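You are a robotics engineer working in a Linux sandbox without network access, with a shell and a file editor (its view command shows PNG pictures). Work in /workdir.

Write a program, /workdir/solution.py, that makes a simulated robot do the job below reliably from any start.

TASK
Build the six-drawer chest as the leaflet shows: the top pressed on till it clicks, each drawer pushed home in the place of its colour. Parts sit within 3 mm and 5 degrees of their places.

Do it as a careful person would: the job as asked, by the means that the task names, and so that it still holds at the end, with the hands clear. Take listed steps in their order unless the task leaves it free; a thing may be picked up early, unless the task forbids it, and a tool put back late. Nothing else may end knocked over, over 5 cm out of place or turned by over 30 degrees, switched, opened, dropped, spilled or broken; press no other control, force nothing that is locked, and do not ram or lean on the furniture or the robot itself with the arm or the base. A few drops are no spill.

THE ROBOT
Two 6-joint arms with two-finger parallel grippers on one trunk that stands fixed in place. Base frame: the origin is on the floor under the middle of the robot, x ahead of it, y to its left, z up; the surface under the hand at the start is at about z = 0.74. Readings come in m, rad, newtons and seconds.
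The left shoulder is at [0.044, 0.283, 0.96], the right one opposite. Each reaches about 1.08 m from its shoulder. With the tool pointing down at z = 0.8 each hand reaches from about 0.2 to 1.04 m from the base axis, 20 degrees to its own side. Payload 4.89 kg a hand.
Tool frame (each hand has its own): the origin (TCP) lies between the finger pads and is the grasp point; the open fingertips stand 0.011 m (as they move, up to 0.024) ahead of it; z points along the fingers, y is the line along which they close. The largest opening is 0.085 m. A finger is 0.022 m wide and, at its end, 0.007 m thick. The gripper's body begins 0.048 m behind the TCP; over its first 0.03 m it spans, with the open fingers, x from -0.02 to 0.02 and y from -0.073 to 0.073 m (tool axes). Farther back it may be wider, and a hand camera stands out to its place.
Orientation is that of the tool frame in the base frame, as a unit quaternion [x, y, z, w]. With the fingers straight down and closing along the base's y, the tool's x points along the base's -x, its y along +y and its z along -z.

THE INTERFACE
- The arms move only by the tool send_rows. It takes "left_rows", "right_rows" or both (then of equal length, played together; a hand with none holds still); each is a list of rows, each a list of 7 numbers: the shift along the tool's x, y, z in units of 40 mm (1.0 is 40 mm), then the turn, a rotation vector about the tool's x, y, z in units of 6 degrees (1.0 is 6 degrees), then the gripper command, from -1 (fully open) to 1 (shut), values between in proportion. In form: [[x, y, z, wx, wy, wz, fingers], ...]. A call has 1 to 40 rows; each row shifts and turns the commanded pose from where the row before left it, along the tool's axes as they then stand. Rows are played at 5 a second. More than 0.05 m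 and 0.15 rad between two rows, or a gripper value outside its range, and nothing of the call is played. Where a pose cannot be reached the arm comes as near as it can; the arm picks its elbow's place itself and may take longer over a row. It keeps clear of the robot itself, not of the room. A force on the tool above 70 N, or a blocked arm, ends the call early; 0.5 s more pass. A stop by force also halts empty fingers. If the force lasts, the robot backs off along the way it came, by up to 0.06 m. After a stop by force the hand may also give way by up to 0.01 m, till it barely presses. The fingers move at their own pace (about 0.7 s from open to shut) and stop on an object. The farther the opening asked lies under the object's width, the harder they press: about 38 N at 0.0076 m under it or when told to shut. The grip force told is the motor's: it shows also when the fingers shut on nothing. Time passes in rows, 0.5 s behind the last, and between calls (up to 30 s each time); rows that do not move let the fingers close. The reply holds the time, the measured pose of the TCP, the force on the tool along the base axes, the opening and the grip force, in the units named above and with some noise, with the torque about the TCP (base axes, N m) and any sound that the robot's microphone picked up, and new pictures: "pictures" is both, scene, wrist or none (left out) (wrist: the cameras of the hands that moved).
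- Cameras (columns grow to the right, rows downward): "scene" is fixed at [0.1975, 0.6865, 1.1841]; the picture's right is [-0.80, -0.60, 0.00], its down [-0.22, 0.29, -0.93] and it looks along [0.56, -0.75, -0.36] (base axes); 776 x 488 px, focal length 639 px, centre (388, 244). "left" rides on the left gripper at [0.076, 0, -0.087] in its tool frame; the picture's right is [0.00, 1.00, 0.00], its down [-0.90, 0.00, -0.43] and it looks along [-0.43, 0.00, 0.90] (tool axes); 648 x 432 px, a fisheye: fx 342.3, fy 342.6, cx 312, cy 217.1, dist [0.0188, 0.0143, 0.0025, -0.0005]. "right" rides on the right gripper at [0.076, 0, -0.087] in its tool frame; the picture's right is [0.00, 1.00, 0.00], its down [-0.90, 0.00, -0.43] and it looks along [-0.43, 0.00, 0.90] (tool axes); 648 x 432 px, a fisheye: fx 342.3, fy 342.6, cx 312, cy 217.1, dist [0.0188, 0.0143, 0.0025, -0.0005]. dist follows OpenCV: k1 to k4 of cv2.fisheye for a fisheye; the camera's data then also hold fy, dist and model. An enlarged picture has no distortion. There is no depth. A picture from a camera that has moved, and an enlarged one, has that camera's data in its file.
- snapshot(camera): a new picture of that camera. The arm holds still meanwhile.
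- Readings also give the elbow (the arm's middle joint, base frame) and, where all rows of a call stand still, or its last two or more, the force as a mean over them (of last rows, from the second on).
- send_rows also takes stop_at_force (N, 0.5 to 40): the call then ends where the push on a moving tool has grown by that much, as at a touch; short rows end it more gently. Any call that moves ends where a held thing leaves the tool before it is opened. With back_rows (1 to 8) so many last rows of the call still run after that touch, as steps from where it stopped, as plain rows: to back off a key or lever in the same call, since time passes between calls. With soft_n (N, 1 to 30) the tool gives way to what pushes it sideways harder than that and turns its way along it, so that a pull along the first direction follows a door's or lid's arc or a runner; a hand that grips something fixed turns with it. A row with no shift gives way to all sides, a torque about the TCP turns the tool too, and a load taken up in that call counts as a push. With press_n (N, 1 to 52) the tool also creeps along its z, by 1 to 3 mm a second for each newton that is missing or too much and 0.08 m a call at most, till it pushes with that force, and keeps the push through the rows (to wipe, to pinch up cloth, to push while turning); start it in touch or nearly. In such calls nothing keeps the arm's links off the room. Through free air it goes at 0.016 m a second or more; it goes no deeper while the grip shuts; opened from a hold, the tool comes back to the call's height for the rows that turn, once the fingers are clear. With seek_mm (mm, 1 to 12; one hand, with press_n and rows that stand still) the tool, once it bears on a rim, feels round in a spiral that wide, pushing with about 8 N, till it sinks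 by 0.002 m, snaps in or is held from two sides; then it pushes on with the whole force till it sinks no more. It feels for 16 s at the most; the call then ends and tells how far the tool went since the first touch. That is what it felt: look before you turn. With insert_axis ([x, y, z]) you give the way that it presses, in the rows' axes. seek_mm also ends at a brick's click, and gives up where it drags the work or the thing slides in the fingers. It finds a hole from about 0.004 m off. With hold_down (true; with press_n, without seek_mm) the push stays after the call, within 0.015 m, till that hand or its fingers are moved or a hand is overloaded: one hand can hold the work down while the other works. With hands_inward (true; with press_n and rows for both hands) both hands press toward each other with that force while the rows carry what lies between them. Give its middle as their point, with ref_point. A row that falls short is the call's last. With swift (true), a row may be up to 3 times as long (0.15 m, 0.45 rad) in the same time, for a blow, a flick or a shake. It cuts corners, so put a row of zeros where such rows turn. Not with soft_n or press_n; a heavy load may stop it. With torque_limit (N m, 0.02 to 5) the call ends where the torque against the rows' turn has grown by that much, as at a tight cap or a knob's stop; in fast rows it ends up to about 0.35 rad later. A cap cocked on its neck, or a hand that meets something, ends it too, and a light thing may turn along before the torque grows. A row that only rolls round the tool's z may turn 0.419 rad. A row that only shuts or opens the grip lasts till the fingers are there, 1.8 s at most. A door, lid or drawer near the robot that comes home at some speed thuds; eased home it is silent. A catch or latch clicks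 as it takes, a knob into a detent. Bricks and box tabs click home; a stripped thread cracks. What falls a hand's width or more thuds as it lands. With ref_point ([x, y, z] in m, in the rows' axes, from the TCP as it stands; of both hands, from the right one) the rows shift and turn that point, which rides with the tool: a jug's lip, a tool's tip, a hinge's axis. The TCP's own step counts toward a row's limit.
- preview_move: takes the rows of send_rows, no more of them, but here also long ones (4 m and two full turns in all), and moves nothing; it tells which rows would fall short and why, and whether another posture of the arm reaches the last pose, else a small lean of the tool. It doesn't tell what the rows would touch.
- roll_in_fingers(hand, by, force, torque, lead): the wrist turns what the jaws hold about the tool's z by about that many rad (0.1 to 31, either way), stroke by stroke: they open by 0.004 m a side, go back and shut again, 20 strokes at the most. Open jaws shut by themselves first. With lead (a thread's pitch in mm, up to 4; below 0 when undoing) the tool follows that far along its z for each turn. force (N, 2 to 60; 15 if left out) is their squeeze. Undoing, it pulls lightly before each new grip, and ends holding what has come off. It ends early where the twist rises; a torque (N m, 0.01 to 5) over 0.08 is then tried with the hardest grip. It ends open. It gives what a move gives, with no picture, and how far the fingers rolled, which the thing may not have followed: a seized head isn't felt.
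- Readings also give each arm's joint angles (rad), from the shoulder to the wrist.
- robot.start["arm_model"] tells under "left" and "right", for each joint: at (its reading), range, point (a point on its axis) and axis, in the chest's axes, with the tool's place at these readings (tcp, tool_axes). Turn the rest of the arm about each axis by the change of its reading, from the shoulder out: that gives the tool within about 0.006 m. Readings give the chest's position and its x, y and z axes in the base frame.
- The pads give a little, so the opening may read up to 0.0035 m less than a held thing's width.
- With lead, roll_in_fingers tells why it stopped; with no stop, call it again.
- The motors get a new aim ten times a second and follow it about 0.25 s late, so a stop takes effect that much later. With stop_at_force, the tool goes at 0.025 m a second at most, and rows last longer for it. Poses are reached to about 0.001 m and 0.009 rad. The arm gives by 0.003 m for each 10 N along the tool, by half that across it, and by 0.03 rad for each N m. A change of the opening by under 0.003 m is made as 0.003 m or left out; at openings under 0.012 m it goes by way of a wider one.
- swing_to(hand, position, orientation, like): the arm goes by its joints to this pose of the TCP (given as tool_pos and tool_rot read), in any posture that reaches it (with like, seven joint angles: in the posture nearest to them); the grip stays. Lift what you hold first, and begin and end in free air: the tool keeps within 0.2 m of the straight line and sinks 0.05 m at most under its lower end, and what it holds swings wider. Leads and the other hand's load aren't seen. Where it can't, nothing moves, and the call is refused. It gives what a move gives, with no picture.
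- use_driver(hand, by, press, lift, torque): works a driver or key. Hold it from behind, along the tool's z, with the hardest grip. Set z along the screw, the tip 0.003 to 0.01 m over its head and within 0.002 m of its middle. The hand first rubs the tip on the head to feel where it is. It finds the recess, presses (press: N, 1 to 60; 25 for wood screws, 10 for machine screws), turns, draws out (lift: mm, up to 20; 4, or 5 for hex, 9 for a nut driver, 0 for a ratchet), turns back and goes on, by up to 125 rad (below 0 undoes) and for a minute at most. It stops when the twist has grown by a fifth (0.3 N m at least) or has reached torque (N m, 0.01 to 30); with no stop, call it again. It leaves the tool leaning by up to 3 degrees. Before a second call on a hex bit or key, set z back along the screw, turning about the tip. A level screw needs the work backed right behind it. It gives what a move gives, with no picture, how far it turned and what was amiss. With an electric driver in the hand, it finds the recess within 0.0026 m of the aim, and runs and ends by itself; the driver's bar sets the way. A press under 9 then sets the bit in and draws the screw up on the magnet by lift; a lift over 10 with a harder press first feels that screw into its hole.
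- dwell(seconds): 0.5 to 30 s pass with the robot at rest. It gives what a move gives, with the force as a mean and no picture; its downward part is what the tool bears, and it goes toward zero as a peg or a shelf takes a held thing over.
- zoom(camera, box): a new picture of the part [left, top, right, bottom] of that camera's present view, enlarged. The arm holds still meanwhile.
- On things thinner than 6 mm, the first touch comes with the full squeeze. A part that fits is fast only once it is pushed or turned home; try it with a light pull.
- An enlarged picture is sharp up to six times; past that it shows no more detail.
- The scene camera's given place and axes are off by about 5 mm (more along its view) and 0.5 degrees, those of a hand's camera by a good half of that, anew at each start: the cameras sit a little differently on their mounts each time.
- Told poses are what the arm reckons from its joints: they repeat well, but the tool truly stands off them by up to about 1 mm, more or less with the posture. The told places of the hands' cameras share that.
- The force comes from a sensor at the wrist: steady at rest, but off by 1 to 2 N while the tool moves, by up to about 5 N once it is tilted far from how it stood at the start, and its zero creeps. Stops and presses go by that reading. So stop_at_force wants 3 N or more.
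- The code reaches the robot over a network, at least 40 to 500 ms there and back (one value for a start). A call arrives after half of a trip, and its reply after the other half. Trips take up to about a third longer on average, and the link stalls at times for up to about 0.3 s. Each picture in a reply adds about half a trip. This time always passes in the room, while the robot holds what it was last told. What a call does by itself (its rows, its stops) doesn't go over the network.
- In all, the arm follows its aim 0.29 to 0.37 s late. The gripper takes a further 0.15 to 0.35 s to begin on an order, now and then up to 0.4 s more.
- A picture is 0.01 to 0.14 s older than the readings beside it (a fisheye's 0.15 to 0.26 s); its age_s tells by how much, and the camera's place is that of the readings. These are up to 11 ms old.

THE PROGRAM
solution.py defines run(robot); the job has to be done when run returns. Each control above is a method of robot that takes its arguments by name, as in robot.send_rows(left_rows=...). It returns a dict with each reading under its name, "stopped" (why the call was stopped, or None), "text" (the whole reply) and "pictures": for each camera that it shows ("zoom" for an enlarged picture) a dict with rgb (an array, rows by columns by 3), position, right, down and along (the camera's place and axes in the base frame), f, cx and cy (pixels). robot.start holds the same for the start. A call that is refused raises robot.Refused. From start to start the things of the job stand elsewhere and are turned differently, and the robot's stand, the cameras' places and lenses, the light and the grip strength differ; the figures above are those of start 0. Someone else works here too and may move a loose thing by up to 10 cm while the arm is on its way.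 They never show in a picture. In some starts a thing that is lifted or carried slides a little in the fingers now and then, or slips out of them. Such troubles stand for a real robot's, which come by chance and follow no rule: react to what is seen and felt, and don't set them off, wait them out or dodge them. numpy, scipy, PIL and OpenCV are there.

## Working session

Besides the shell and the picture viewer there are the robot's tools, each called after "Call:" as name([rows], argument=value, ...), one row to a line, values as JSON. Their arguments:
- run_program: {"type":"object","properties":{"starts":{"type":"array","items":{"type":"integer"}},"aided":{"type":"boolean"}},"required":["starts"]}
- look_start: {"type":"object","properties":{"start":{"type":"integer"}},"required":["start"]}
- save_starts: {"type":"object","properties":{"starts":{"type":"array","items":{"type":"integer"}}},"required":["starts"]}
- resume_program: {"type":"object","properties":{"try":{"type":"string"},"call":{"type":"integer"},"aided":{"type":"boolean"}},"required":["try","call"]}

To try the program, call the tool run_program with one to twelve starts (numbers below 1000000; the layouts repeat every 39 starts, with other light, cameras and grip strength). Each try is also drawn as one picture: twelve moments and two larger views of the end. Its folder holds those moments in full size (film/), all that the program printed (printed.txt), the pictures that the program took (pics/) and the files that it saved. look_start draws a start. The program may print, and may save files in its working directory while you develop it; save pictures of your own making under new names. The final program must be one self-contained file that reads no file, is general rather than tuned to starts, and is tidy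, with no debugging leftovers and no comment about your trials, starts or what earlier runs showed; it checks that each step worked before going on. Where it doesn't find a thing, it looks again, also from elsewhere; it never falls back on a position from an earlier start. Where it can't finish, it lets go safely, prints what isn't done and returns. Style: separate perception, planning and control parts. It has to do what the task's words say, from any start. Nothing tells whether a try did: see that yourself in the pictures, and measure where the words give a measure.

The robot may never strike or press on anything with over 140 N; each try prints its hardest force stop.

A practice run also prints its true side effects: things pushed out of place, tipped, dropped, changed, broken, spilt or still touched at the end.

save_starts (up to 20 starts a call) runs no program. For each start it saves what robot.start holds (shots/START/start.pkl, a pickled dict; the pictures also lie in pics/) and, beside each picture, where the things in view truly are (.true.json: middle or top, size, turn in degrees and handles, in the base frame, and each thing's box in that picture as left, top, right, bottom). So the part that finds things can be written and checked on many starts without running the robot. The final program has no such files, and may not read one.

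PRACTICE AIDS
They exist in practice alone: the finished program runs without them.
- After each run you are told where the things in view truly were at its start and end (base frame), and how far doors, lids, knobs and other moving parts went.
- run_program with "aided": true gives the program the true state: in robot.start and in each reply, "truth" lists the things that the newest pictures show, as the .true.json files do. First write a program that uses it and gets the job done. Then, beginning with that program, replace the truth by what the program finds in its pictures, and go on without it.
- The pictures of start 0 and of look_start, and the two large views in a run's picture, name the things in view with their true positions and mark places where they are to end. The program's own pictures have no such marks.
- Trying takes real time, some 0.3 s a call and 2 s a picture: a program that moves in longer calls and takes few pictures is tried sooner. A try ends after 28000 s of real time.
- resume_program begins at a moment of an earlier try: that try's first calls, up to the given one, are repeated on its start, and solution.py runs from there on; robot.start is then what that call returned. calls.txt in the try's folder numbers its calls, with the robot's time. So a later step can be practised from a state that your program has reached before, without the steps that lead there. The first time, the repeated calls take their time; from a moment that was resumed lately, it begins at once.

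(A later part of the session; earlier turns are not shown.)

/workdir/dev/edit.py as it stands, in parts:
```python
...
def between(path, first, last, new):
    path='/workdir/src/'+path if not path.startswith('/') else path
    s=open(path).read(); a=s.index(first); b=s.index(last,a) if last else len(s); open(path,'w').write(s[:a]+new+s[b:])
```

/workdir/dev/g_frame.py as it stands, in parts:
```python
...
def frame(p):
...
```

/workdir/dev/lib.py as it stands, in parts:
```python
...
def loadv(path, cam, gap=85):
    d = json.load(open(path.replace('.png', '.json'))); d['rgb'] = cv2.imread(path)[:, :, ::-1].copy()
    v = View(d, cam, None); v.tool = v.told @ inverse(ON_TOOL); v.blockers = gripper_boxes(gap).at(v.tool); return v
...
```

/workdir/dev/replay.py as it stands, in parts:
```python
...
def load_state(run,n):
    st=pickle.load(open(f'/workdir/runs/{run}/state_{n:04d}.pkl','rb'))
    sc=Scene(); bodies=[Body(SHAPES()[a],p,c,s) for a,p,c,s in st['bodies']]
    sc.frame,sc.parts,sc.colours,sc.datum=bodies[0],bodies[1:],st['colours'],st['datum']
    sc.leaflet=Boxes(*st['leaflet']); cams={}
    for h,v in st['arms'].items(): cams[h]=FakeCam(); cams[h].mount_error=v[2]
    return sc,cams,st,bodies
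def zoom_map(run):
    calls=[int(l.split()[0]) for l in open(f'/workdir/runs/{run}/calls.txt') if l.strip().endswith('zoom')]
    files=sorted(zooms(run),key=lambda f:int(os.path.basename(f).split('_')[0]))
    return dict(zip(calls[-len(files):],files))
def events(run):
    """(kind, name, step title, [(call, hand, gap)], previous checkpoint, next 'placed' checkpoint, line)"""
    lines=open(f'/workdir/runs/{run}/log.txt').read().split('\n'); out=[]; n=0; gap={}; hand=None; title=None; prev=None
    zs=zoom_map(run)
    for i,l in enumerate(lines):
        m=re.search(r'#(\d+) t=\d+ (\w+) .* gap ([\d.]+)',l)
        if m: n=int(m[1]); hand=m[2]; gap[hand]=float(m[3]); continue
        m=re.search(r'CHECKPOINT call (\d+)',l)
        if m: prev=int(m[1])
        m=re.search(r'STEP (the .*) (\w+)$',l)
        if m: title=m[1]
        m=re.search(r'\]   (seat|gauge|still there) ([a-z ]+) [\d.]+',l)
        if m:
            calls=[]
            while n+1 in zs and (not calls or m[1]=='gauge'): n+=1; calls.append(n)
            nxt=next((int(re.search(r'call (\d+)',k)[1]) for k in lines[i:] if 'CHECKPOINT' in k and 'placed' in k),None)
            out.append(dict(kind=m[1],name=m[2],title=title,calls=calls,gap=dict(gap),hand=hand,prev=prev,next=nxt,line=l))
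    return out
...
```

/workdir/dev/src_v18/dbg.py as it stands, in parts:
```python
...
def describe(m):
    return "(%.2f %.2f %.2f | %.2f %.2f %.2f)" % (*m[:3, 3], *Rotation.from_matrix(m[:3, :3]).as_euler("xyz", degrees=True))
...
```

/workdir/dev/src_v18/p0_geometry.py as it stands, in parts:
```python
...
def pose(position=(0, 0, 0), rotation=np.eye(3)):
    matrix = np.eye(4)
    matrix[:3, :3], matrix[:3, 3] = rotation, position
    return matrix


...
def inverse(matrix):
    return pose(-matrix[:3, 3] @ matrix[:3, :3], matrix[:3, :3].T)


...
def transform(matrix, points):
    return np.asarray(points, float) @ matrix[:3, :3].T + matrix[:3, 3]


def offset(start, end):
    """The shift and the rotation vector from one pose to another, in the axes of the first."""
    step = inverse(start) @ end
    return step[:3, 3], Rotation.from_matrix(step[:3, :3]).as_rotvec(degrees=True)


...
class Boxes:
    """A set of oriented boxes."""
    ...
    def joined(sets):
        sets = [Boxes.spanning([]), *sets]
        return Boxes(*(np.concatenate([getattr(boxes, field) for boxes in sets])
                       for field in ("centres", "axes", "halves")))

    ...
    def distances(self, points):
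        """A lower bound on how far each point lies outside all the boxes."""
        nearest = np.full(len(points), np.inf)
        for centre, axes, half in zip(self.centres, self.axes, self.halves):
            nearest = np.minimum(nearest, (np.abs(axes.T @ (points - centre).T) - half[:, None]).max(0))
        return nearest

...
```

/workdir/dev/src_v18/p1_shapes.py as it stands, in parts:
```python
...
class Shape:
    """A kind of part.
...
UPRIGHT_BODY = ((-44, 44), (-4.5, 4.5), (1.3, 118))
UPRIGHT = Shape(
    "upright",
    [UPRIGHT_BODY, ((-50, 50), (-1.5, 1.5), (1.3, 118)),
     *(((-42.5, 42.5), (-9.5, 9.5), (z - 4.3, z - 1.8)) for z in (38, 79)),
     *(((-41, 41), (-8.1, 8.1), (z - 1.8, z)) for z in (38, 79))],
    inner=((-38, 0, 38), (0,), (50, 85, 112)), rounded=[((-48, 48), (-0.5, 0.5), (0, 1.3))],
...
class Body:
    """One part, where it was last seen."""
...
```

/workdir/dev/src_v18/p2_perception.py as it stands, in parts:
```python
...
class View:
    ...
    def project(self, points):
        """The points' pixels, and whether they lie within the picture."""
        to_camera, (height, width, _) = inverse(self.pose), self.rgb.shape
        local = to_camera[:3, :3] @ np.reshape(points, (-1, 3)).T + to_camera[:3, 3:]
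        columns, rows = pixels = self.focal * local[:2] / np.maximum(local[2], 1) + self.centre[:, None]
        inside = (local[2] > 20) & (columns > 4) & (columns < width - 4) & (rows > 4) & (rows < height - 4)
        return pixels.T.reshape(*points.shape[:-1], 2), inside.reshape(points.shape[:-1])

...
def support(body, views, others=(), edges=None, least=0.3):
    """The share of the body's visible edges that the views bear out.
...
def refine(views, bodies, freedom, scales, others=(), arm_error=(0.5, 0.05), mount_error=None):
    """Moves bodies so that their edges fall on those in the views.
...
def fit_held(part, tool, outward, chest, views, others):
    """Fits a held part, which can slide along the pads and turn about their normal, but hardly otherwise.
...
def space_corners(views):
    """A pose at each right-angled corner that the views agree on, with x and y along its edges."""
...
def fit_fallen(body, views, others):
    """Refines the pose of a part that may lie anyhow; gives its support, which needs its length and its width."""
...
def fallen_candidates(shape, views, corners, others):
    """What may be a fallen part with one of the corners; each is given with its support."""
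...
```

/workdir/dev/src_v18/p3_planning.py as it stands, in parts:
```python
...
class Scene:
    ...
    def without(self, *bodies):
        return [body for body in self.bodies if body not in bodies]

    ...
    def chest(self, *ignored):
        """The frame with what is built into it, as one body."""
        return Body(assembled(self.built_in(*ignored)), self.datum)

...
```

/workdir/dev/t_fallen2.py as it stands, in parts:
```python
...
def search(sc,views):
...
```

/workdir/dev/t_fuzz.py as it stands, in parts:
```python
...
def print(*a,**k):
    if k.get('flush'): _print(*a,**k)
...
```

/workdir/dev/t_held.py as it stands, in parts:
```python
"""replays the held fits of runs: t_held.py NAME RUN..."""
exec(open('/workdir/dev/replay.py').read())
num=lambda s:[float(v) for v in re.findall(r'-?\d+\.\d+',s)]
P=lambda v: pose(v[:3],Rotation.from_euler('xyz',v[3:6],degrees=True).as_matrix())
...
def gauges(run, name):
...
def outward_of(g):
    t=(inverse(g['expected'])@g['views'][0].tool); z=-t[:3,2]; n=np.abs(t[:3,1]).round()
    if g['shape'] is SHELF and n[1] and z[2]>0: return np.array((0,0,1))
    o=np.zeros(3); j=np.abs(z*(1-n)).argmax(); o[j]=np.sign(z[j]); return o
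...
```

```bash
cd /workdir && cat dev/t_search.py | head -40; cat dev/t_fuzz.py; cat dev/fake.py
```

```text
exec(open('/workdir/dev/fake.py').read())
quiet=lambda *a:None
for run,sl in (('008_start1',slice(-5,None)),('008_start11',slice(-10,-5)),('008_start19',slice(-5,None))):
    if len(sys.argv)>1 and sys.argv[1]!=run: continue
    Z=zooms(run); L,R=FakeCam(),FakeCam(); t=time.time()
    v=loadv(Z[0],R); debug_print=quiet
    f=find(FRAME,[v],level_poses(FRAME,[v],np.array([820,-80,752]),(160,200),spread(20,5)),1,arm_error=(3,.3))[0]
    vs=[loadv(z,R) for z in Z[1:5]]+[loadv(z,L) for z in Z[5:9]]
    refine(vs,[f],{f:((6,6,6,FIXED,FIXED,2),(0,0,0))},(4,4,*COARSE_TO_FINE,0.12),arm_error=(0.3,0.03),mount_error=(6,0.4))
    print(run,describe(f.pose),describe(L.mount_error),describe(R.mount_error),round(time.time()-t))
    S=Z[sl]; vs=[loadv(z,R) for z in S[:3]]+[loadv(z,L) for z in S[3:]]
    print([v.told[:3,3].round() for v in vs])
    class C: scene=Scene()
    C.scene.frame=f; C.scene.parts=[]
    debug_print=lambda *a: print(*a[1:],round(time.time()-t)) if 'cand' in a[0] else None
    print(Survey(C).search(vs),time.time()-t)
    tr=true_scene(int(run.split('start')[1]))
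    for p in C.scene.parts:
        c=[q for q in tr.parts if q.name==p.name]
        if c:
            q=min(c,key=lambda q:np.linalg.norm(q.centre-p.centre)); print('  err',p.name,(p.centre-q.centre).round(1),round(wrap(heading(p.pose)-heading(q.pose)),1))
    tile([overlay(v,C.scene.parts,[f]) for v in vs],3,out=f'/tmp/{run}.png',size=520)
"""dry runs of one step whose part lies fallen at random: t_fuzz.py first last [shape]"""
NO_MAIN=1
exec(open('/workdir/dev/t_plan.py').read())
def scene_for(seed, only=None):
    rng=np.random.default_rng(seed); start=int(rng.integers(20)); r=FakeRobot(start); b=Builder(r); sc=true_scene(start)
    if sc.frame is None: sc.frame=Body(FRAME,pose(np.mean([p.pose[:3,3] for p in sc.parts if p.shape is UPRIGHT],0)-(34,222,0)))
    sc.colours=[['yellow','blue'],['blue','red'],['red','yellow']]; sc.surveyed=True; sc.datum=sc.frame.pose
    sc.leaflet=LEAFLET.at(sc.frame.pose@shift(205,-220,24)); sc.note_homes(); b.cell.scene=b.scene=b.handler.scene=sc
    steps=leaflet_steps(sc.colours); i=int(rng.choice([k for k,s in enumerate(steps) if only is None or s.shape.name.startswith(only)]))
    def nearest(step): return min((p for p in sc.loose() if step.suits(p)),key=lambda p:np.linalg.norm(offset(sc.frame.pose,p.pose)[0]))
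    for s in steps[:i]: p=nearest(s); p.seat=s.seat
    sc.move_frame(sc.frame.pose); step=steps[i]; part=nearest(step); O=sc.obstacles(part)
    flat={UPRIGHT:[turn(x=90),turn(x=-90)],BACK:[turn(x=90)],TOP:[turn(),turn(x=180)@turn(y=30),turn(x=180)@turn(y=-30)],SHELF:[turn(y=2.5),turn(x=180)],
          DRAWER:[turn(x=90),turn(x=-90),turn(x=180)@turn(y=-3),turn()]}[part.shape]
    R=flat[rng.integers(len(flat))]; lean=rng.random()<0.4
    if lean: a=rng.uniform(0,2*np.pi); m=rng.uniform(10,70); R=turn(m*np.cos(a),m*np.sin(a))@R
    R=turn(z=rng.uniform(-180,180) if part.shape in (UPRIGHT,BACK) or rng.random()<0.4 else rng.normal(0,25))@R
    w=rng.uniform(0,1); mid=(1-w)*part.centre+w*transform(sc.frame.pose@(step.seat if part.shape not in (SHELF,DRAWER) else step.seat@shift(-134)),part.shape.centre)
    xy=mid[:2]+rng.normal(0,(70 if part.shape is UPRIGHT else 25,30))+((70,0) if part.shape is UPRIGHT else 0)
    for z in np.arange(1100,700,-1.0):
        P=shift(*xy,z)@R@pose(-part.shape.centre)
        if part.shape.hull.at(P).clearance(O,5)<0.5: break
    part.pose=P
    return b,step,part,start
def trial(seed,only=None):
    global NOTE
    NOTE=[]; LOG.clear(); t=time.time(); b,step,part,start=scene_for(seed,only); sc=b.scene
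    if len(sc.parts)<15: return
    info=f"{seed} s{start} {step.title} {describe(inverse(sc.frame.pose)@part.pose@pose(part.shape.centre))}".replace('.00','')
    info=re.sub(r'(\d)\.\d\d',r'\1',info)
    try:
        b.carry_out(step); res='ok' if part.seat is not None else 'OTHER'
    except Trouble as e: res='FAIL '+str(e)
    print(info,res,NOTE,round(time.time()-t),flush=True)
import re,io
_print=print
def print(*a,**k):
    if k.get('flush'): _print(*a,**k)
if __name__=='__main__' and 'NO_FUZZ' not in globals():
    for seed in range(int(sys.argv[1]),int(sys.argv[2])): trial(seed,sys.argv[3] if len(sys.argv)>3 else None)
"""a kinematic stand-in for the robot, for checking plans offline"""
exec(open('/workdir/dev/lib.py').read())
class FakeRobot:
    class Refused(Exception): pass
    def __init__(s, start):
        s.start=pickle.load(open(f'/workdir/shots/{start}/start.pkl','rb')); s.n=0; s.t=0; s.last=s.start
        s.T={h:pose(1000*np.array(s.start[h+'_tool_pos']),Rotation.from_quat(s.start[h+'_tool_rot']).as_matrix()) for h in('left','right')}; s.g={'left':-1,'right':-1}
    def snapshot(s,camera): return s.start
    def send_rows(s,pictures=None,**k):
        s.n+=1
        for h in s.T:
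            for r in k.get(h+'_rows',[]):
                assert np.linalg.norm(r[:3])*40<=50 and np.linalg.norm(r[3:6])*6<=8.59, r
                s.T[h]=s.T[h]@pose(np.array(r[:3])*40)@turn(*np.array(r[3:6])*6); s.g[h]=r[6]; s.t+=.2
        s.t+=.7; o=dict(stopped=None,text='time:',time=s.t)
        for h,T in s.T.items(): o.update({h+'_tool_pos':T[:3,3]/1000,h+'_tool_rot':Rotation.from_matrix(T[:3,:3]).as_quat(),h+'_ft_force':[0,0,0],h+'_ft_torque':[0,0,0],h+'_finger_gap':.0426*(1-s.g[h])})
        return o
def true_scene(start):
    th={}
    for t in json.load(open(f'/workdir/shots/{start}/pics/000_scene.true.json'))['things']: th[tuple(t['centre'])]=t
    for c in('left','right'):
        for t in json.load(open(f'/workdir/shots/{start}/pics/000_{c}.true.json'))['things']: th[tuple(t['centre'])]=t
    sc=Scene()
    for t in th.values():
        n=t['name']; x,y,_=np.array(t['centre'])*1000; yaw=t['yaw']
        T=shift(x,y,752)@turn(z=yaw+90)
        if 'frame' in n: sc.frame=Body(FRAME,T)
        elif 'upright' in n: sc.parts.append(Body(UPRIGHT,T))
        elif 'back' in n: sc.parts.append(Body(BACK,T@turn(z=-90)))
        elif 'shelf' in n: sc.parts.append(Body(SHELF,T@shift(-57,0,12)))
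        elif 'top' in n: sc.parts.append(Body(TOP,T))
        elif 'drawer' in n: sc.parts.append(Body(DRAWER,T@shift(-47,0,0),n.split()[1]))
    return sc
```

```bash
cd /workdir && cat > dev/t_mem.py <<'EOF'
exec(open('/workdir/dev/replay.py').read())
import resource
run=sys.argv[1]; sc,cams,st,bodies=load_state(run,int(sys.argv[2])); zs=zoom_map(run)
def rss(): return resource.getrusage(resource.RUSAGE_SELF).ru_maxrss//1024
print('start',rss())
calls=[c for c in zs if c>int(sys.argv[2])]
vs=[]
for c in calls:
    v=loadv(zs[c],cams['left']); 
    if v.told[1,3]<-20: v.camera=cams['right']
    vs.append(v)
print(len(vs),'views',rss())
t=time.time(); corners=space_corners(vs); print('corners',len(corners),max(len(v.corners[0]) for v in vs),rss(),time.time()-t)
sc.parts=[p for p in sc.parts if p is not sc.parts[[q.shape for q in sc.parts].index(UPRIGHT)]] if 0 else sc.parts
debug_print=lambda *a:None
for boxes, margin in ((sc.leaflet, 20), (Boxes.joined(body.hull for body in sc.bodies), 2)):
    corners = corners[boxes.distances(corners[:, :3, 3]) > margin]
print(len(corners))
c=list(fallen_candidates(UPRIGHT,vs,corners,sc.bodies)); print(len(c),rss(),time.time()-t)
EOF
OMP_NUM_THREADS=1 python3 dev/t_mem.py 031_start6 64; grep -n "^\[" runs/031_start6/log.txt | grep -v "fallen?\|candidate\|resting" | tail -22 | cut -c1-150; ls -la --time-style=full-iso runs/031_start6/{log.txt,calls.txt,film.png} runs/031_start6/pics/191_zoom.png runs/031_start{4,7}/{film.png,log.txt}
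```

```text
start 85
42 views 264
corners 21459 1010 506 10.51245903968811
13115
7 612 70.13040065765381
139:[ 339]   way up (1065.25 58.41 756.37 | -96.54 -0.63 96.30) 0.44 2737 1398
140:[ 339]   way up (949.89 46.30 748.61 | 89.24 0.06 95.86) 0.61 3550 1250
141:[ 339] fallen upright 0.61 (132.43 66.44 -3.09 | -89.24 -0.06 -84.13) 6
142:[ 385]   way up (949.95 46.29 748.84 | -89.24 -0.09 -84.13) 0.6 3566 1235
143:[ 387]   way up (1065.46 58.29 756.45 | 96.61 0.32 -83.90) 0.44 2697 1436
144:[ 392]   way up (1065.47 58.29 756.43 | -96.61 -0.31 96.09) 0.44 2695 1438
145:[ 393]   way up (949.95 46.29 748.84 | 89.24 0.09 95.87) 0.6 3567 1234
146:[ 393] fallen upright 0.6 (132.48 66.43 -2.86 | -89.24 -0.09 -84.11) 6
149:[ 429] found []
150:[ 429] found []
165:[ 514]   way up (949.54 46.24 748.89 | -89.22 -0.10 -84.14) 0.61 2939 1075
166:[ 515]   way up (1064.90 58.41 757.11 | 97.18 0.67 -83.65) 0.44 2232 1248
167:[ 515]   way up (1064.86 58.40 757.15 | -97.16 -0.68 96.35) 0.44 2246 1234
168:[ 515]   way up (949.54 46.24 748.89 | 89.22 0.10 95.86) 0.61 2939 1075
169:[ 515] fallen upright 0.61 (132.07 66.38 -2.81 | -89.22 -0.10 -84.13) 5
170:[ 552]   way up (949.62 46.17 748.93 | -89.21 -0.11 -84.16) 0.6 2930 1084
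171:[ 553]   way up (1064.72 58.26 757.45 | 97.18 0.77 -83.60) 0.44 2180 1300
172:[ 553]   way up (1064.73 58.26 757.43 | -97.19 -0.73 96.38) 0.44 2177 1303
173:[ 553]   way up (949.62 46.17 748.93 | 89.21 0.11 95.84) 0.6 2931 1083
174:[ 553] fallen upright 0.6 (132.15 66.31 -2.77 | -89.21 -0.11 -84.14) 5
177:[ 587] found []
178:[ 587] found []
-rw-r--r-- 1 agent agent 1499620 1970-01-01 00:00:00.000000000 +0000 runs/031_start4/film.png
-rw-r--r-- 1 agent agent   31925 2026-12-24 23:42:12.084769279 +0000 runs/031_start4/log.txt
-rw-r--r-- 1 agent agent    3041 1970-01-01 00:00:00.000000000 +0000 runs/031_start6/calls.txt
-rw-r--r-- 1 agent agent 1517757 1970-01-01 00:00:00.000000000 +0000 runs/031_start6/film.png
-rw-r--r-- 1 agent agent   12530 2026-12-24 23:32:04.276100592 +0000 runs/031_start6/log.txt
-rw-r--r-- 1 agent agent  528831 1970-01-01 00:00:00.000000000 +0000 runs/031_start6/pics/191_zoom.png
-rw-r--r-- 1 agent agent 1521323 1970-01-01 00:00:00.000000000 +0000 runs/031_start7/film.png
-rw-r--r-- 1 agent agent   39763 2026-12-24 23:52:03.236485382 +0000 runs/031_start7/log.txt
```

```bash
cd /workdir && ls runs/031_start{6,11,16}/d*fallen* | head -20; python3 - <<'EOF'
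import cv2, glob, numpy as np
ims=[]
for s in (6,11,16):
    f=sorted(glob.glob(f'/workdir/runs/031_start{s}/d*fallen*'))[0]; im=cv2.imread(f); print(f,im.shape)
    ims.append(cv2.resize(im[:,:648*3],(1500,500),interpolation=cv2.INTER_AREA))
cv2.imwrite('/tmp/m.png',np.vstack(ims))
EOF
```

```text
runs/031_start11/d013_fallen_upright.jpg
runs/031_start11/d014_fallen_upright.jpg
runs/031_start11/d015_fallen_upright.jpg
runs/031_start11/d016_fallen_upright.jpg
runs/031_start11/d017_fallen_upright.jpg
runs/031_start11/d018_fallen_upright.jpg
runs/031_start11/d019_fallen_upright.jpg
runs/031_start11/d020_fallen_upright.jpg
runs/031_start11/d021_fallen_upright.jpg
runs/031_start11/d022_fallen_upright.jpg
runs/031_start11/d023_fallen_upright.jpg
runs/031_start11/d024_fallen_upright.jpg
runs/031_start11/d025_fallen_upright.jpg
runs/031_start11/d026_fallen_upright.jpg
runs/031_start11/d027_fallen_upright.jpg
runs/031_start11/d028_fallen_upright.jpg
runs/031_start11/d029_fallen_upright.jpg
runs/031_start11/d030_fallen_upright.jpg
runs/031_start11/d031_fallen_upright.jpg
runs/031_start11/d032_fallen_upright.jpg
/workdir/runs/031_start6/d003_fallen_upright.jpg (648, 3888, 3)
/workdir/runs/031_start11/d013_fallen_upright.jpg (648, 1944, 3)
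/workdir/runs/031_start16/d008_fallen_upright.jpg (648, 1944, 3)
```

View /tmp/m.png

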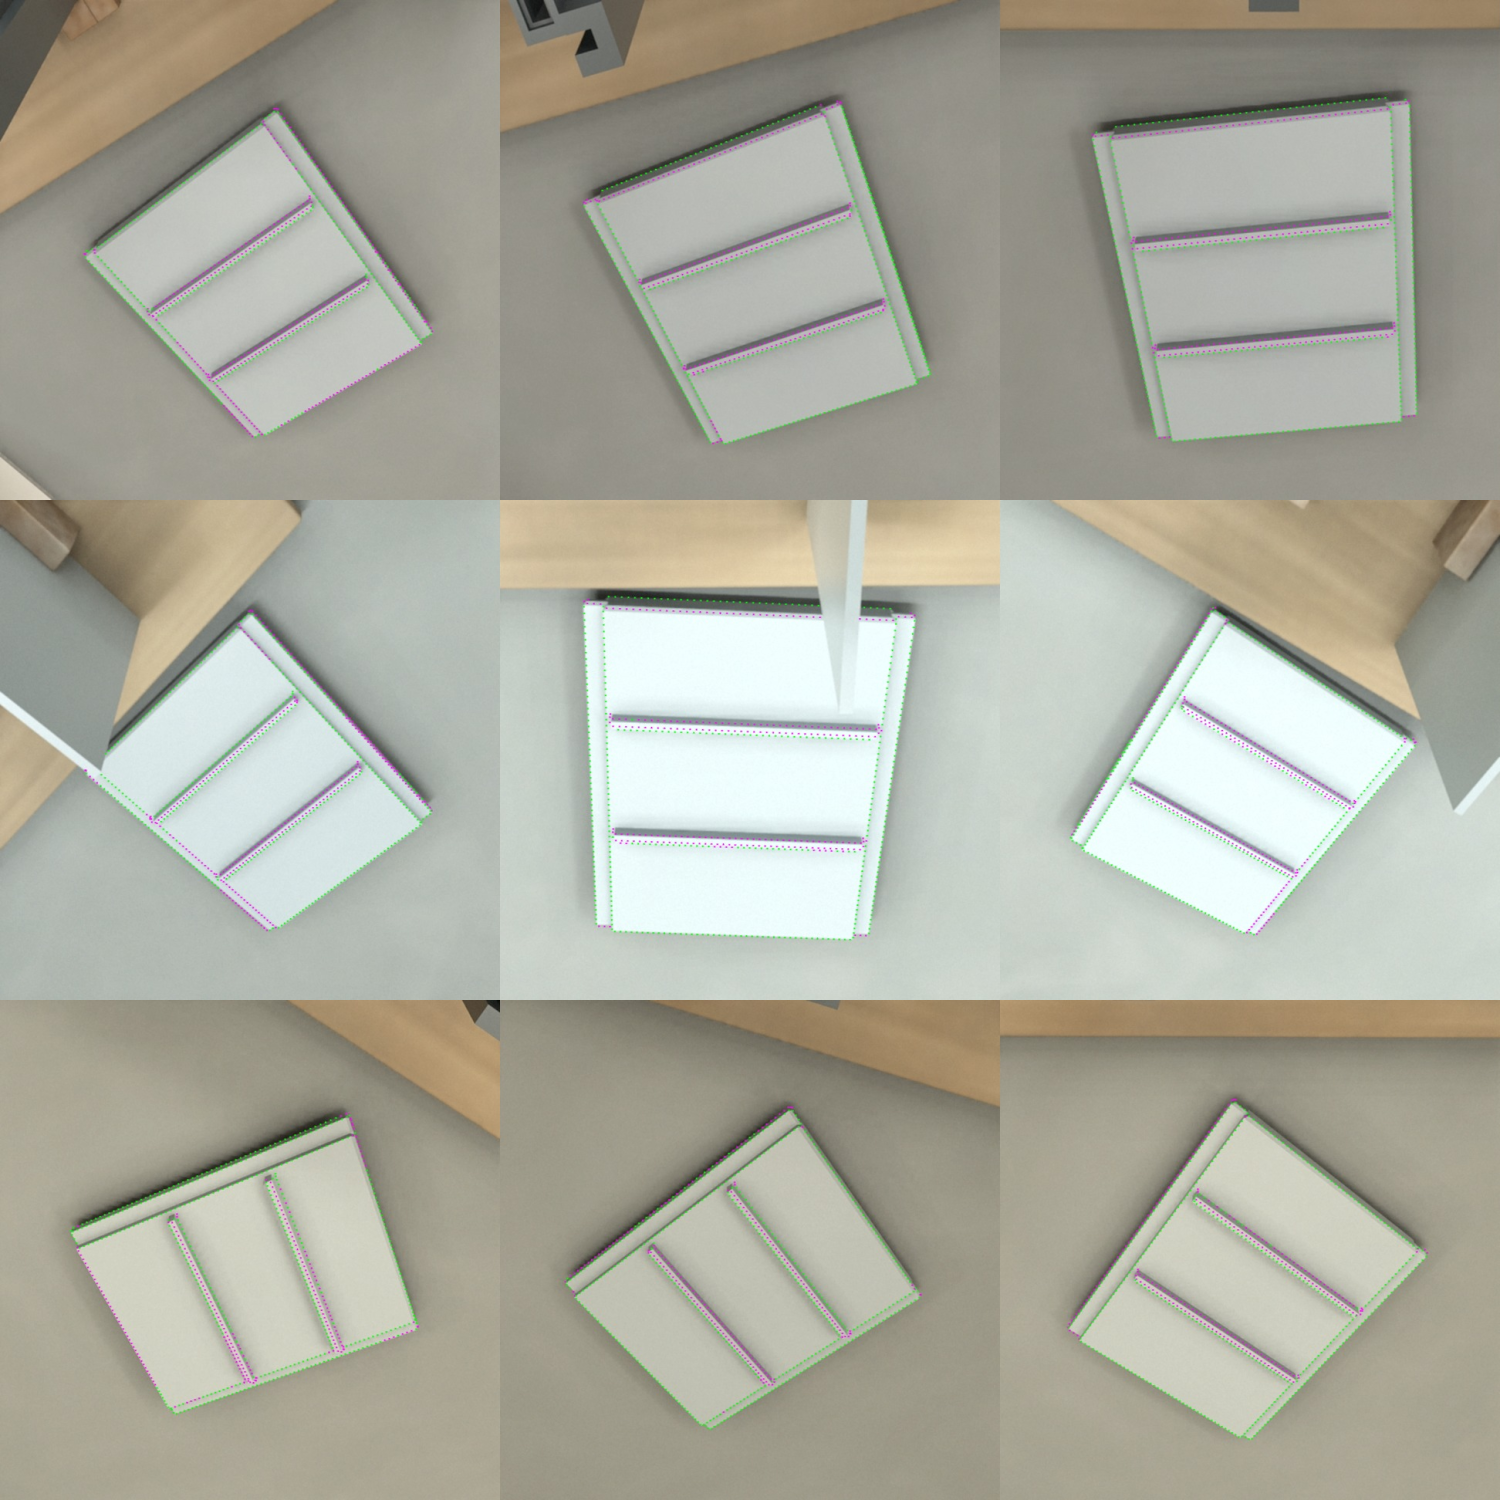

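```bash
cd /workdir && cat > dev/t_rib.py <<'EOF'
exec(open('/workdir/dev/replay.py').read())
import re
def fallen_views(run):
    """the close views of the first 'fallen' event"""
    lines=open(f'/workdir/runs/{run}/log.txt').read().split('\n')
    i=next(i for i,l in enumerate(lines) if re.match(r'\[ *\d+\] fallen ',l)); n=int(lines[i].split()[-1])
    ck=[int(re.search(r'call (\d+)',l)[1]) for l in lines[:i] if 'CHECKPOINT' in l][-1]
    sc,cams,st,bodies=load_state(run,ck); zs=zoom_map(run)
    nums=[float(x) for x in re.findall(r'-?\d+\.\d+',lines[i])][1:7]
    P=sc.frame.pose@pose(nums[:3],Rotation.from_euler('xyz',nums[3:],degrees=True).as_matrix())
    vs=[]
    for c in zs:
        if c>ck:
            v=loadv(zs[c],None); vs.append(v)
    return sc,cams,P,vs,n
if __name__=='__main__':
  ims=[]
  for run in ('031_start6','031_start11'):
    sc,cams,P,vs,n=fallen_views(run)
    vs=vs[10:10+n]
    for v,h in zip(vs,['left']*3+['right']*3): v.camera=cams[h]
    b=Body(UPRIGHT,P); print(fit_fallen(b,vs,[]),describe(b.pose))
    for v in vs:
        eye=transform(inverse(b.pose),v.pose[:3,3]); s=np.sign(eye[1])
        # profile: tone along the plane y=s*4.5
        z=np.arange(-12,130,0.1); x=np.arange(15,56,0.1)
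        X,Z=np.meshgrid(x,z,indexing='ij'); pts=np.stack([X,0*X+s*4.5,Z],-1)
        px,_=v.project(transform(b.pose,pts)); im=cv2.remap(v.rgb[:,:,::-1],np.float32(px[...,0]-.5),np.float32(px[...,1]-.5),cv2.INTER_CUBIC)[210:]
        d=eye-(0,s*4.5,38); t='dz/dy %.2f dx/dy %.2f'%(d[2]/abs(d[1]),d[0]/abs(d[1])); im=im.copy()
        for k in range(-10,130,10): cv2.line(im,(int((k+12)*10),0),(int((k+12)*10),12),(0,0,255),1)
        cv2.putText(im,t,(700,150),0,0.6,(0,0,255),1); ims.append(im[:160])
  cv2.imwrite('/tmp/m.png',np.vstack(ims))
EOF
OMP_NUM_THREADS=1 python3 dev/t_rib.py
```

```text
0.6056427315342865 (949.89 46.30 748.61 | -89.24 -0.06 -84.14)
0.5880018995668062 (930.04 222.69 748.51 | 88.91 0.05 87.05)
```

View /tmp/m.png

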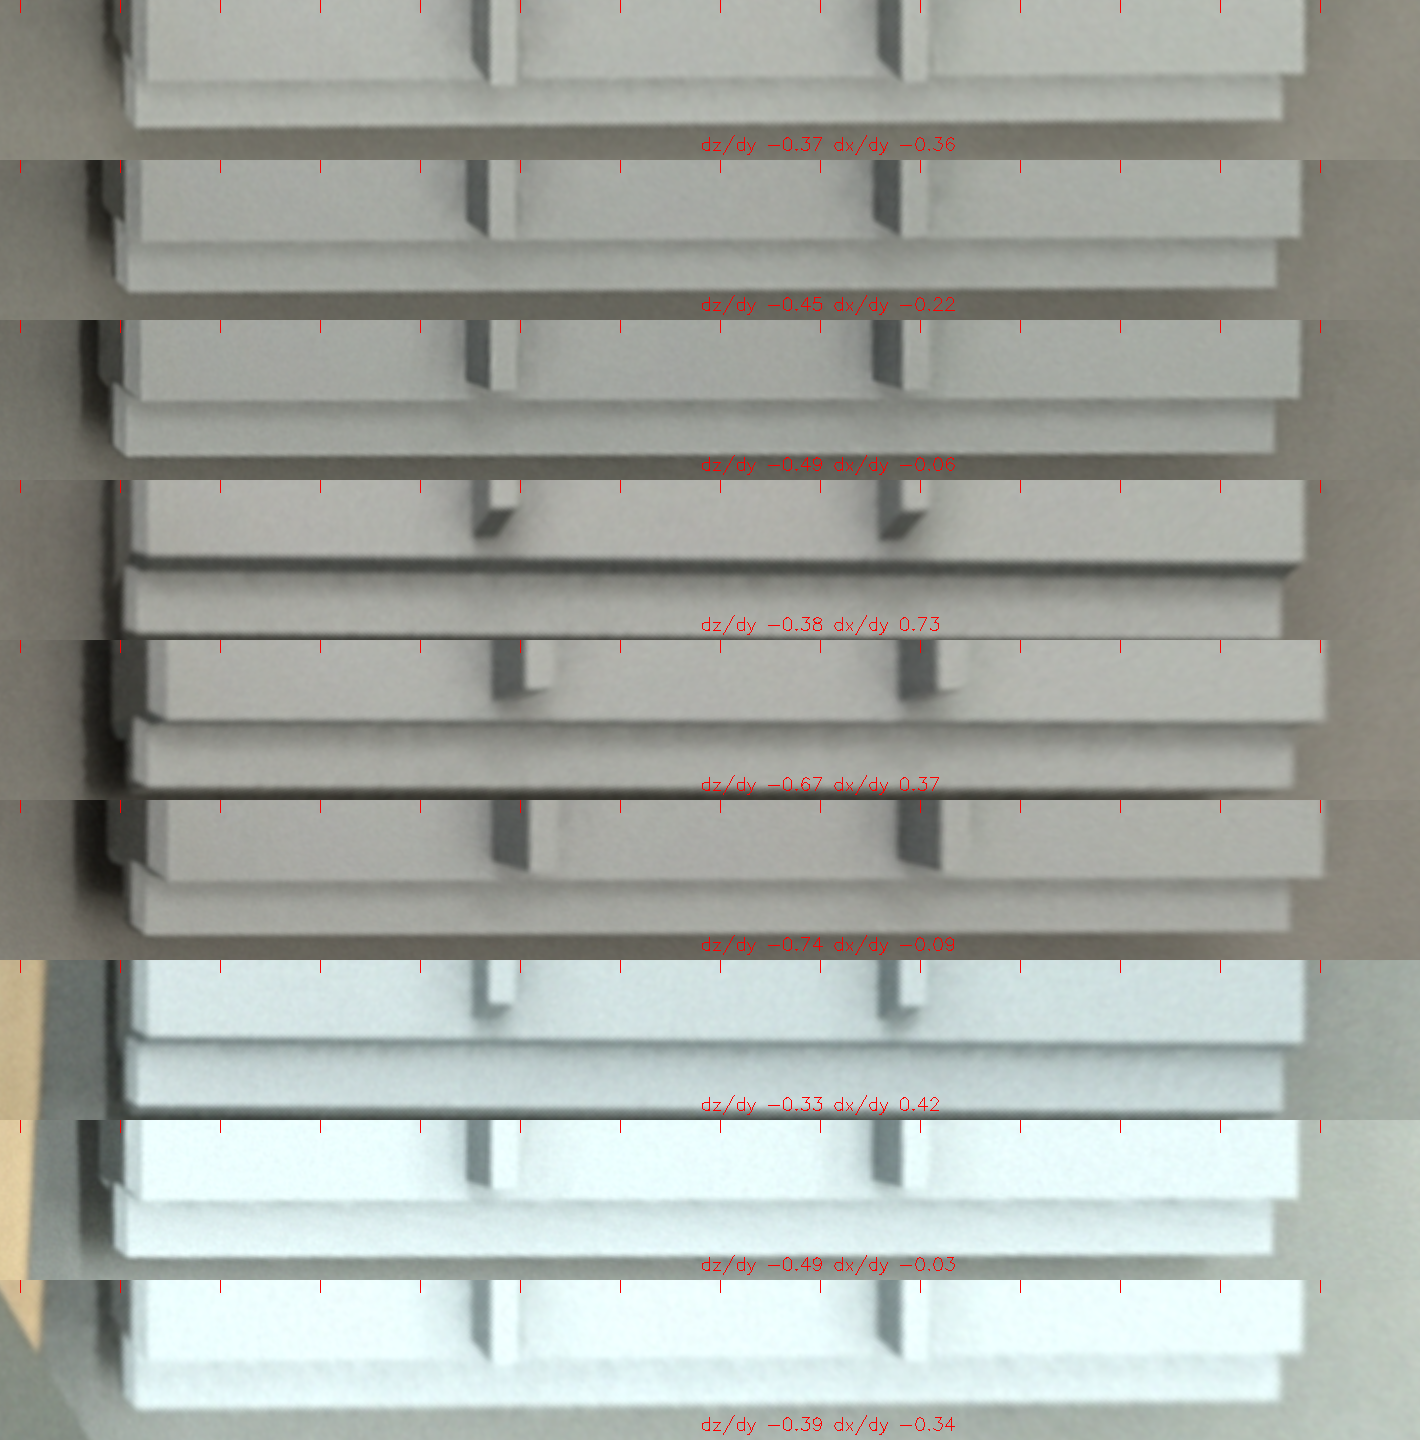

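```bash
cd /workdir && cat dev/t_held2.py | head -40; cat > dev/t_rib2.py <<'EOF'
exec(open('/workdir/dev/t_rib.py').read().split("if __name__")[0])
debug_print=lambda *a:None
cases=[]
for run in ('031_start6','031_start11','031_start16','031_start0','031_start14','031_start9','031_start2'):
    sc,cams,P,vs,n=fallen_views(run); vs=vs[10:10+n]
    for v,h in zip(vs,['left']*3+['right']*3): v.camera=cams[h]
    b=Body(UPRIGHT,P); r=fit_fallen(b,vs,[]); print(run,r,describe(b.pose)); cases.append((b.pose,vs,sc.without(*[p for p in sc.parts if p.shape is UPRIGHT and p.seat is None][:1])))
def model(z0,z1,y,x,foot=1.3,ch=None,pitch=41):
    return Shape("upright",[((-44,44),(-4.5,4.5),(foot,118)),((-50,50),(-1.5,1.5),(foot,118)),*(((-x,x),(-y,y),(z0+d,z1+d)) for d in (0,pitch))],
        inner=((-38, 0, 38), (0,), (50, 85, 112)), rounded=[((-48, 48), (-0.5, 0.5), (0, 1.3))])
def score(sh):
    out=[]
    for P,vs,O in cases:
        b=Body(sh,P); refine(vs,[b],{b:((6,)*6,sh.centre)},(0.8,0.5,0.3,0.2),O)
        e=sh.edges; out.append(support(b,vs,O,e[e[:,3]>0.999],least=0.6))
    return np.round(out,2), round(np.mean(out),3)
print('old',*score(UPRIGHT))
for z0,z1 in ((33.7,36.2),(34,36.5),(34.5,37),(35,37.5),(35.5,38),(35,38),(34,37),(33.5,36.5)): print(z0,z1,*score(model(z0,z1,9.5,42.5)))
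EOF
OMP_NUM_THREADS=1 python3 dev/t_rib2.py
```

```text
"""held fits from perturbed starts: t_held2.py NAME RUN..."""
__name__='x'
exec(open('/workdir/dev/t_held.py').read())
LAST=['']
def debug_print(*a): LAST[0]=a[1]
dice=np.random.default_rng(0); name=sys.argv[1]; n=bad=miss=0; t=time.time(); ims=[]
for run in sys.argv[2:]:
    for g in gauges(run,name):
        views=g['views']; tool=views[0].tool; shape=g['shape']; out=outward_of(g)
        in_part=inverse(g['got'])@tool; normal=np.abs(in_part[:3,1]).round()
        if len(views)==1 and shape in (BACK,TOP,SHELF) and normal@shape.normal: continue
        for k in range(3):
            if k==0: start=g['expected']
            else:
                way=dice.normal(0,4,2)@(np.cross(normal,out),out); ang=dice.normal(0,4*k)
                start=g['got']@pose(way)@about(in_part[:3,3],turn(*ang*normal))
            LAST[0]=''; b=Body(shape,start); chest=g['scene'].chest()
            r=fit_held(b,tool,out,chest,views,[])
            err=np.linalg.norm(placed(shape.inner[[0,-1]],np.array([b.pose]))-placed(shape.inner[[0,-1]],np.array([g['got']])),axis=2).max()
            n+=1
            if r<FOUND or err>3.5:
                bad+=r>=FOUND; miss+=r<FOUND
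                print(run,g['file'],k,'r %.2f (was %.2f) err %.1f'%(r,g['rating'],err),describe(inverse(g['got'])@b.pose),flush=True)
                ims.append(overlay(views[0],[b,chest]))
print(name,n,'bad',bad,'missed',miss,round(time.time()-t),'s')
if ims: tile(ims[:15],5,f'/tmp/h_{name}.png',size=380)
031_start6 0.6056427315342865 (949.89 46.30 748.61 | -89.24 -0.06 -84.14)
031_start11 0.5880018995668062 (930.04 222.69 748.51 | 88.91 0.05 87.05)
031_start16 0.6807687573012081 (979.41 -33.63 748.49 | 88.86 0.83 52.86)
031_start0 0.6289662765073625 (994.09 -8.12 748.39 | -87.63 0.06 -60.39)
031_start14 0.8267144694591884 (937.13 43.18 761.85 | 96.96 5.38 31.89)
031_start9 0.8256646681096353 (908.01 13.16 803.69 | 90.02 -57.09 -89.62)
031_start2 0.8219616693290649 (946.21 264.88 750.98 | 0.00 0.01 0.81)
old [0.46 0.73 0.55 0.58 0.77 0.91 0.91] 0.701
33.7 36.2 [0.66 0.76 0.96 0.57 0.85 0.91 0.88] 0.798
34 36.5 [0.88 0.94 0.98 0.55 0.89 0.92 0.9 ] 0.865
34.5 37 [0.84 0.83 0.81 0.46 0.81 0.79 0.87] 0.773
35 37.5 [0.7  0.81 0.91 0.45 0.67 0.62 0.69] 0.693
35.5 38 [0.71 0.76 0.81 0.68 0.68 0.68 0.62] 0.704
35 38 [0.7  0.7  0.78 0.47 0.62 0.59 0.62] 0.639
34 37 [0.93 0.92 0.88 0.54 0.88 0.79 0.86] 0.828
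33.5 36.5 [0.64 0.91 0.95 0.51 0.87 0.89 0.88] 0.806
```

```bash
cd /workdir && cat dev/t_held.py | head -50; python3 - <<'EOF'
s=open('/workdir/dev/t_rib2.py').read()
s=s.replace("vs=vs[10:10+n]\n    for v,h in zip(vs,['left']*3+['right']*3): v.camera=cams[h]","vs=vs[10:10+n]\n    for v,h in zip(vs,['left']*3+['right']*3): v.camera=cams[h if run!='031_start0' else 'right']")
s=s[:s.index("def model")]+'''
def model(z0,z1,y=9.5,x=42.5,foot=1.3,cap=True,keep=False):
    caps=[((-41,41),(-8.1,8.1),(z1+d,38+d)) for d in (0,41)]
    return Shape("upright",[((-44,44),(-4.5,4.5),(foot,118)),((-50,50),(-1.5,1.5),(foot,118)),*(((-x,x),(-y,y),(z0+d,z1+d)) for d in (0,41)),*(caps if keep else [])],
        inner=((-38, 0, 38), (0,), (50, 85, 112)), rounded=[((-48, 48), (-0.5, 0.5), (0, foot)),*(caps if cap and not keep else [])],
        chamfered=lambda x, y, z: (y < 9) & (y > 4.4) & np.isclose(z % 41, z1) & cap)
def score(sh):
    out=[]
    for P,vs,O in cases:
        b=Body(sh,P); refine(vs,[b],{b:((6,)*6,sh.centre)},(0.8,0.5,0.3,0.2),O)
        e=sh.edges; out.append(np.sqrt(np.prod([support(b,vs,O,e[e[:,k]>0.999],least=0.6) for k in (3,5)])))
    return np.round(out,2), round(np.mean(out),3)
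print('old',*score(UPRIGHT))
for k in (dict(z0=34,z1=36.5,keep=True),dict(z0=34,z1=36.5),dict(z0=34,z1=36.5,cap=False),dict(z0=34,z1=36.5,foot=1.5),dict(z0=34,z1=36.5,foot=1.5,cap=False),dict(z0=34,z1=36.7,foot=1.5),dict(z0=33.9,z1=36.5,foot=1.7),dict(z0=34,z1=36.5,foot=1.5,y=9.3),dict(z0=34,z1=36.5,foot=1.5,y=9.7)): print(k,*score(model(**k)))
'''
open('/workdir/dev/t_rib2.py','w').write(s)
EOF
OMP_NUM_THREADS=1 python3 dev/t_rib2.py
```

```text
"""replays the held fits of runs: t_held.py NAME RUN..."""
exec(open('/workdir/dev/replay.py').read())
num=lambda s:[float(v) for v in re.findall(r'-?\d+\.\d+',s)]
P=lambda v: pose(v[:3],Rotation.from_euler('xyz',v[3:6],degrees=True).as_matrix())
small=lambda im: cv2.resize(im,(32,32),interpolation=cv2.INTER_AREA).astype(float)
def gauges(run, name):
    lines=open(f'/workdir/runs/{run}/log.txt').read().split('\n')
    files=sorted(glob.glob(f'/workdir/runs/{run}/d*_gauge_*.jpg')); zs=zooms(run); thumbs=None; prev=None; k=0
    for i,l in enumerate(lines):
        m=re.search(r'CHECKPOINT call (\d+)',l)
        if m: prev=int(m[1])
        m=re.search(r'\]   gauge ([a-z ]+) [\d.]+',l)
        if not m: continue
        f=files[k]; k+=1
        if name not in m[1]: continue
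        if thumbs is None: thumbs=np.array([small(((cv2.imread(z)/255.)**.8*255).astype(np.uint8)) for z in zs])
        im=cv2.imread(f); w=im.shape[0]
        pics=[zs[np.abs(thumbs-small(im[:,j*w:(j+1)*w])).mean((1,2,3)).argmin()] for j in range(round(im.shape[1]/w))]
        moved=P(num(l.split('moved')[1])[:6]); frame=P(num(l.split('frame')[1])); part=frame@P(num(lines[i+1].split('frame')[1]))
        sc,cams,st,bodies=load_state(run,prev); shape=SHAPES()[m[1] if 'drawer' not in m[1] else 'drawer']
        chest=sc.chest(); seen=Body(chest.shape,frame); got=Body(shape,part); best=None
        for hands in (('left','right'),('right','left')):
            tool=loadv(pics[0],cams[hands[0]]).tool; axis=np.abs((inverse(part)@tool)[:3,1]).argmax()
            gap={'shelf':(2,55,3),'drawer':(0,53.8,30),'upright':(0,9,45),'back sheet':(0,3,0),'top':(14,0,3)}[shape.name][axis]
            views=[loadv(p,cams[h],g) for p,h,g in zip(pics,hands,(gap,68))]
            B=Boxes.joined(v.blockers for v in views)
            for v in views: v.blockers=B
            s=count_edges(got,views,[seen],shape.edges,.3)[0]+count_edges(seen,views,[got],seen.shape.edges,.3)[0]
            if best is None or s>best[0]: best=s,views
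        yield dict(file=os.path.basename(f),line=lines[i-1][7:].strip(),views=best[1],expected=part@inverse(moved),got=part,shape=shape,scene=sc,rating=num(l[7:])[0])
def outward_of(g):
    t=(inverse(g['expected'])@g['views'][0].tool); z=-t[:3,2]; n=np.abs(t[:3,1]).round()
    if g['shape'] is SHELF and n[1] and z[2]>0: return np.array((0,0,1))
    o=np.zeros(3); j=np.abs(z*(1-n)).argmax(); o[j]=np.sign(z[j]); return o
if __name__=='__main__':
  ims=[]
  def debug_print(*a): pass
  for run,pat in (('028_start79','d031'),('024_start54','0.63, 1.0'),('028_start84','0.76, 0.76'),('024_start42','0.5, 0.91')):
    g=next(g for g in gauges(run,'shelf') if pat in g['file'] or pat in g['line']); views=g['views']; print(run,g['file'],len(views))
    for name in ('expected','got'):
        chest=g['scene'].chest(); start=g[name]
        b=Body(SHELF,start); in_part=inverse(start)@views[0].tool
        fit_to_chest(b,(3,.4,3,.6,4,.6),in_part[:3,3],[start],chest,views,[])
        print('  ',name,describe(inverse(start)@b.pose),count_edges(b,views,[chest],SHELF.edges,0.2),len(SHELF.edges))
        ims.append(overlay(views[0],[b,chest]))
  tile(ims,4,size=480)
031_start6 0.6056427315342865 (949.89 46.30 748.61 | -89.24 -0.06 -84.14)
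031_start11 0.5880018995668062 (930.04 222.69 748.51 | 88.91 0.05 87.05)
031_start16 0.6807687573012081 (979.41 -33.63 748.49 | 88.86 0.83 52.86)
031_start0 0.8282447051279769 (990.46 -10.16 747.99 | -90.04 -0.13 -60.23)
031_start14 0.8267144694591884 (937.13 43.18 761.85 | 96.96 5.38 31.89)
031_start9 0.8256646681096353 (908.01 13.16 803.69 | 90.02 -57.09 -89.62)
031_start2 0.8219616693290649 (946.21 264.88 750.98 | 0.00 0.01 0.81)
old [0.64 0.76 0.68 0.83 0.84 0.9  0.89] 0.792
{'z0': 34, 'z1': 36.5, 'keep': True} [0.81 0.77 0.81 0.97 0.88 0.9  0.9 ] 0.863
{'z0': 34, 'z1': 36.5} [0.89 0.87 0.91 0.95 0.91 0.9  0.88] 0.902
{'z0': 34, 'z1': 36.5, 'cap': False} [0.89 0.87 0.91 0.95 0.91 0.9  0.88] 0.902
{'z0': 34, 'z1': 36.5, 'foot': 1.5} [0.88 0.87 0.91 0.91 0.9  0.9  0.88] 0.894
{'z0': 34, 'z1': 36.5, 'foot': 1.5, 'cap': False} [0.88 0.87 0.91 0.91 0.9  0.9  0.89] 0.894
{'z0': 34, 'z1': 36.7, 'foot': 1.5} [0.92 0.87 0.91 0.95 0.91 0.9  0.89] 0.907
{'z0': 33.9, 'z1': 36.5, 'foot': 1.7} [0.87 0.88 0.91 0.87 0.89 0.89 0.88] 0.885
{'z0': 34, 'z1': 36.5, 'foot': 1.5, 'y': 9.3} [0.82 0.86 0.91 0.86 0.89 0.9  0.88] 0.877
{'z0': 34, 'z1': 36.5, 'foot': 1.5, 'y': 9.7} [0.92 0.87 0.91 0.95 0.91 0.9  0.88] 0.905
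```

```bash
cd /workdir && grep -h "gap 4[0-9]\.[0-9]" runs/0[12]*/log.txt | awk '{for(i=1;i<=NF;i++) if($i=="gap") print $(i+1)}' | sort -n | uniq -c | sort -rn | head -8; cat dev/edit.py; python3 - <<'EOF'
import sys; sys.path.insert(0,'/workdir/dev')
from edit import *
between('p1_shapes.py','UPRIGHT = Shape(','BACK_SHEET = ','''UPRIGHT = Shape(
    "upright",
    [UPRIGHT_BODY, ((-50, 50), (-1.5, 1.5), (1.3, 118)), *(((-42.5, 42.5), (-9.5, 9.5), (z, z + 2.6)) for z in (34, 75))],
    inner=((-38, 0, 38), (0,), (50, 85, 112)), rounded=[((-48, 48), (-0.5, 0.5), (0, 1.3))], symmetric=[2],
    pinches=[(UPRIGHT_BODY, 1), (((-41, 41), (-9.5, 9.5), (34, 79)), 2)])
''')
EOF
grep -n -A8 "^UPRIGHT_BODY" src/p1_shapes.py
cat > dev/t_rib3.py <<'EOF'
__name__='x'
exec(open('/workdir/dev/t_held.py').read())
def debug_print(*a): pass
D=[]
for run in sys.argv[1:]:
    for g in gauges(run,'upright'):
        b=Body(UPRIGHT,g['expected']); chest=g['scene'].chest(); r=fit_held(b,g['views'][0].tool,outward_of(g),chest,g['views'],[])
        D.append([len(g['views']),r,g['rating'],*np.concatenate(offset(g['got'],b.pose))])
D=np.array(D)
for n in (1,2): print(n,(D[:,0]==n).sum(),'mean',D[D[:,0]==n].mean(0)[1:],'std',D[D[:,0]==n].std(0)[1:],'min r',D[D[:,0]==n][:,1:3].min(0))
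EOF
OMP_NUM_THREADS=1 python3 dev/t_rib3.py 030_start20 030_start22 030_start24 030_start27
```

```text
     10 45.2
      8 44.8
      7 45.1
      6 44.9
      2 43.2
      2 40.3
      1 44.1
      1 43.3
def sub(path, old, new, count=1):
    path='/workdir/src/'+path if not path.startswith('/') else path
    s=open(path).read(); assert s.count(old)>=1, (path, old[:80]); open(path,'w').write(s.replace(old,new,count))
def between(path, first, last, new):
    path='/workdir/src/'+path if not path.startswith('/') else path
    s=open(path).read(); a=s.index(first); b=s.index(last,a) if last else len(s); open(path,'w').write(s[:a]+new+s[b:])
120:UPRIGHT_BODY = ((-44, 44), (-4.5, 4.5), (1.3, 118))
121-UPRIGHT = Shape(
122-    "upright",
123-    [UPRIGHT_BODY, ((-50, 50), (-1.5, 1.5), (1.3, 118)), *(((-42.5, 42.5), (-9.5, 9.5), (z, z + 2.6)) for z in (34, 75))],
124-    inner=((-38, 0, 38), (0,), (50, 85, 112)), rounded=[((-48, 48), (-0.5, 0.5), (0, 1.3))], symmetric=[2],
125-    pinches=[(UPRIGHT_BODY, 1), (((-41, 41), (-9.5, 9.5), (34, 79)), 2)])
126-BACK_SHEET = ((-75.5, 75.5), (-1.5, 1.5), (0, 118))
127-BACK = Shape("back sheet", [BACK_SHEET], inner=((-65, 0, 65), (0,), (50, 85, 112)),
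128-             pinches=[(BACK_SHEET, 1)], symmetric=[0, 1, 2])
1 12 mean [ 0.92  0.93 -0.2  -0.01  0.06 -0.01 -0.1   0.  ] std [0.04 0.03 0.35 0.02 0.17 0.02 0.3  0.04] min r [0.84 0.87]
2 24 mean [ 0.93  0.93  0.06  0.03 -0.08  0.03  0.    0.01] std [0.01 0.02 0.1  0.02 0.06 0.02 0.02 0.02] min r [0.91 0.9 ]
```

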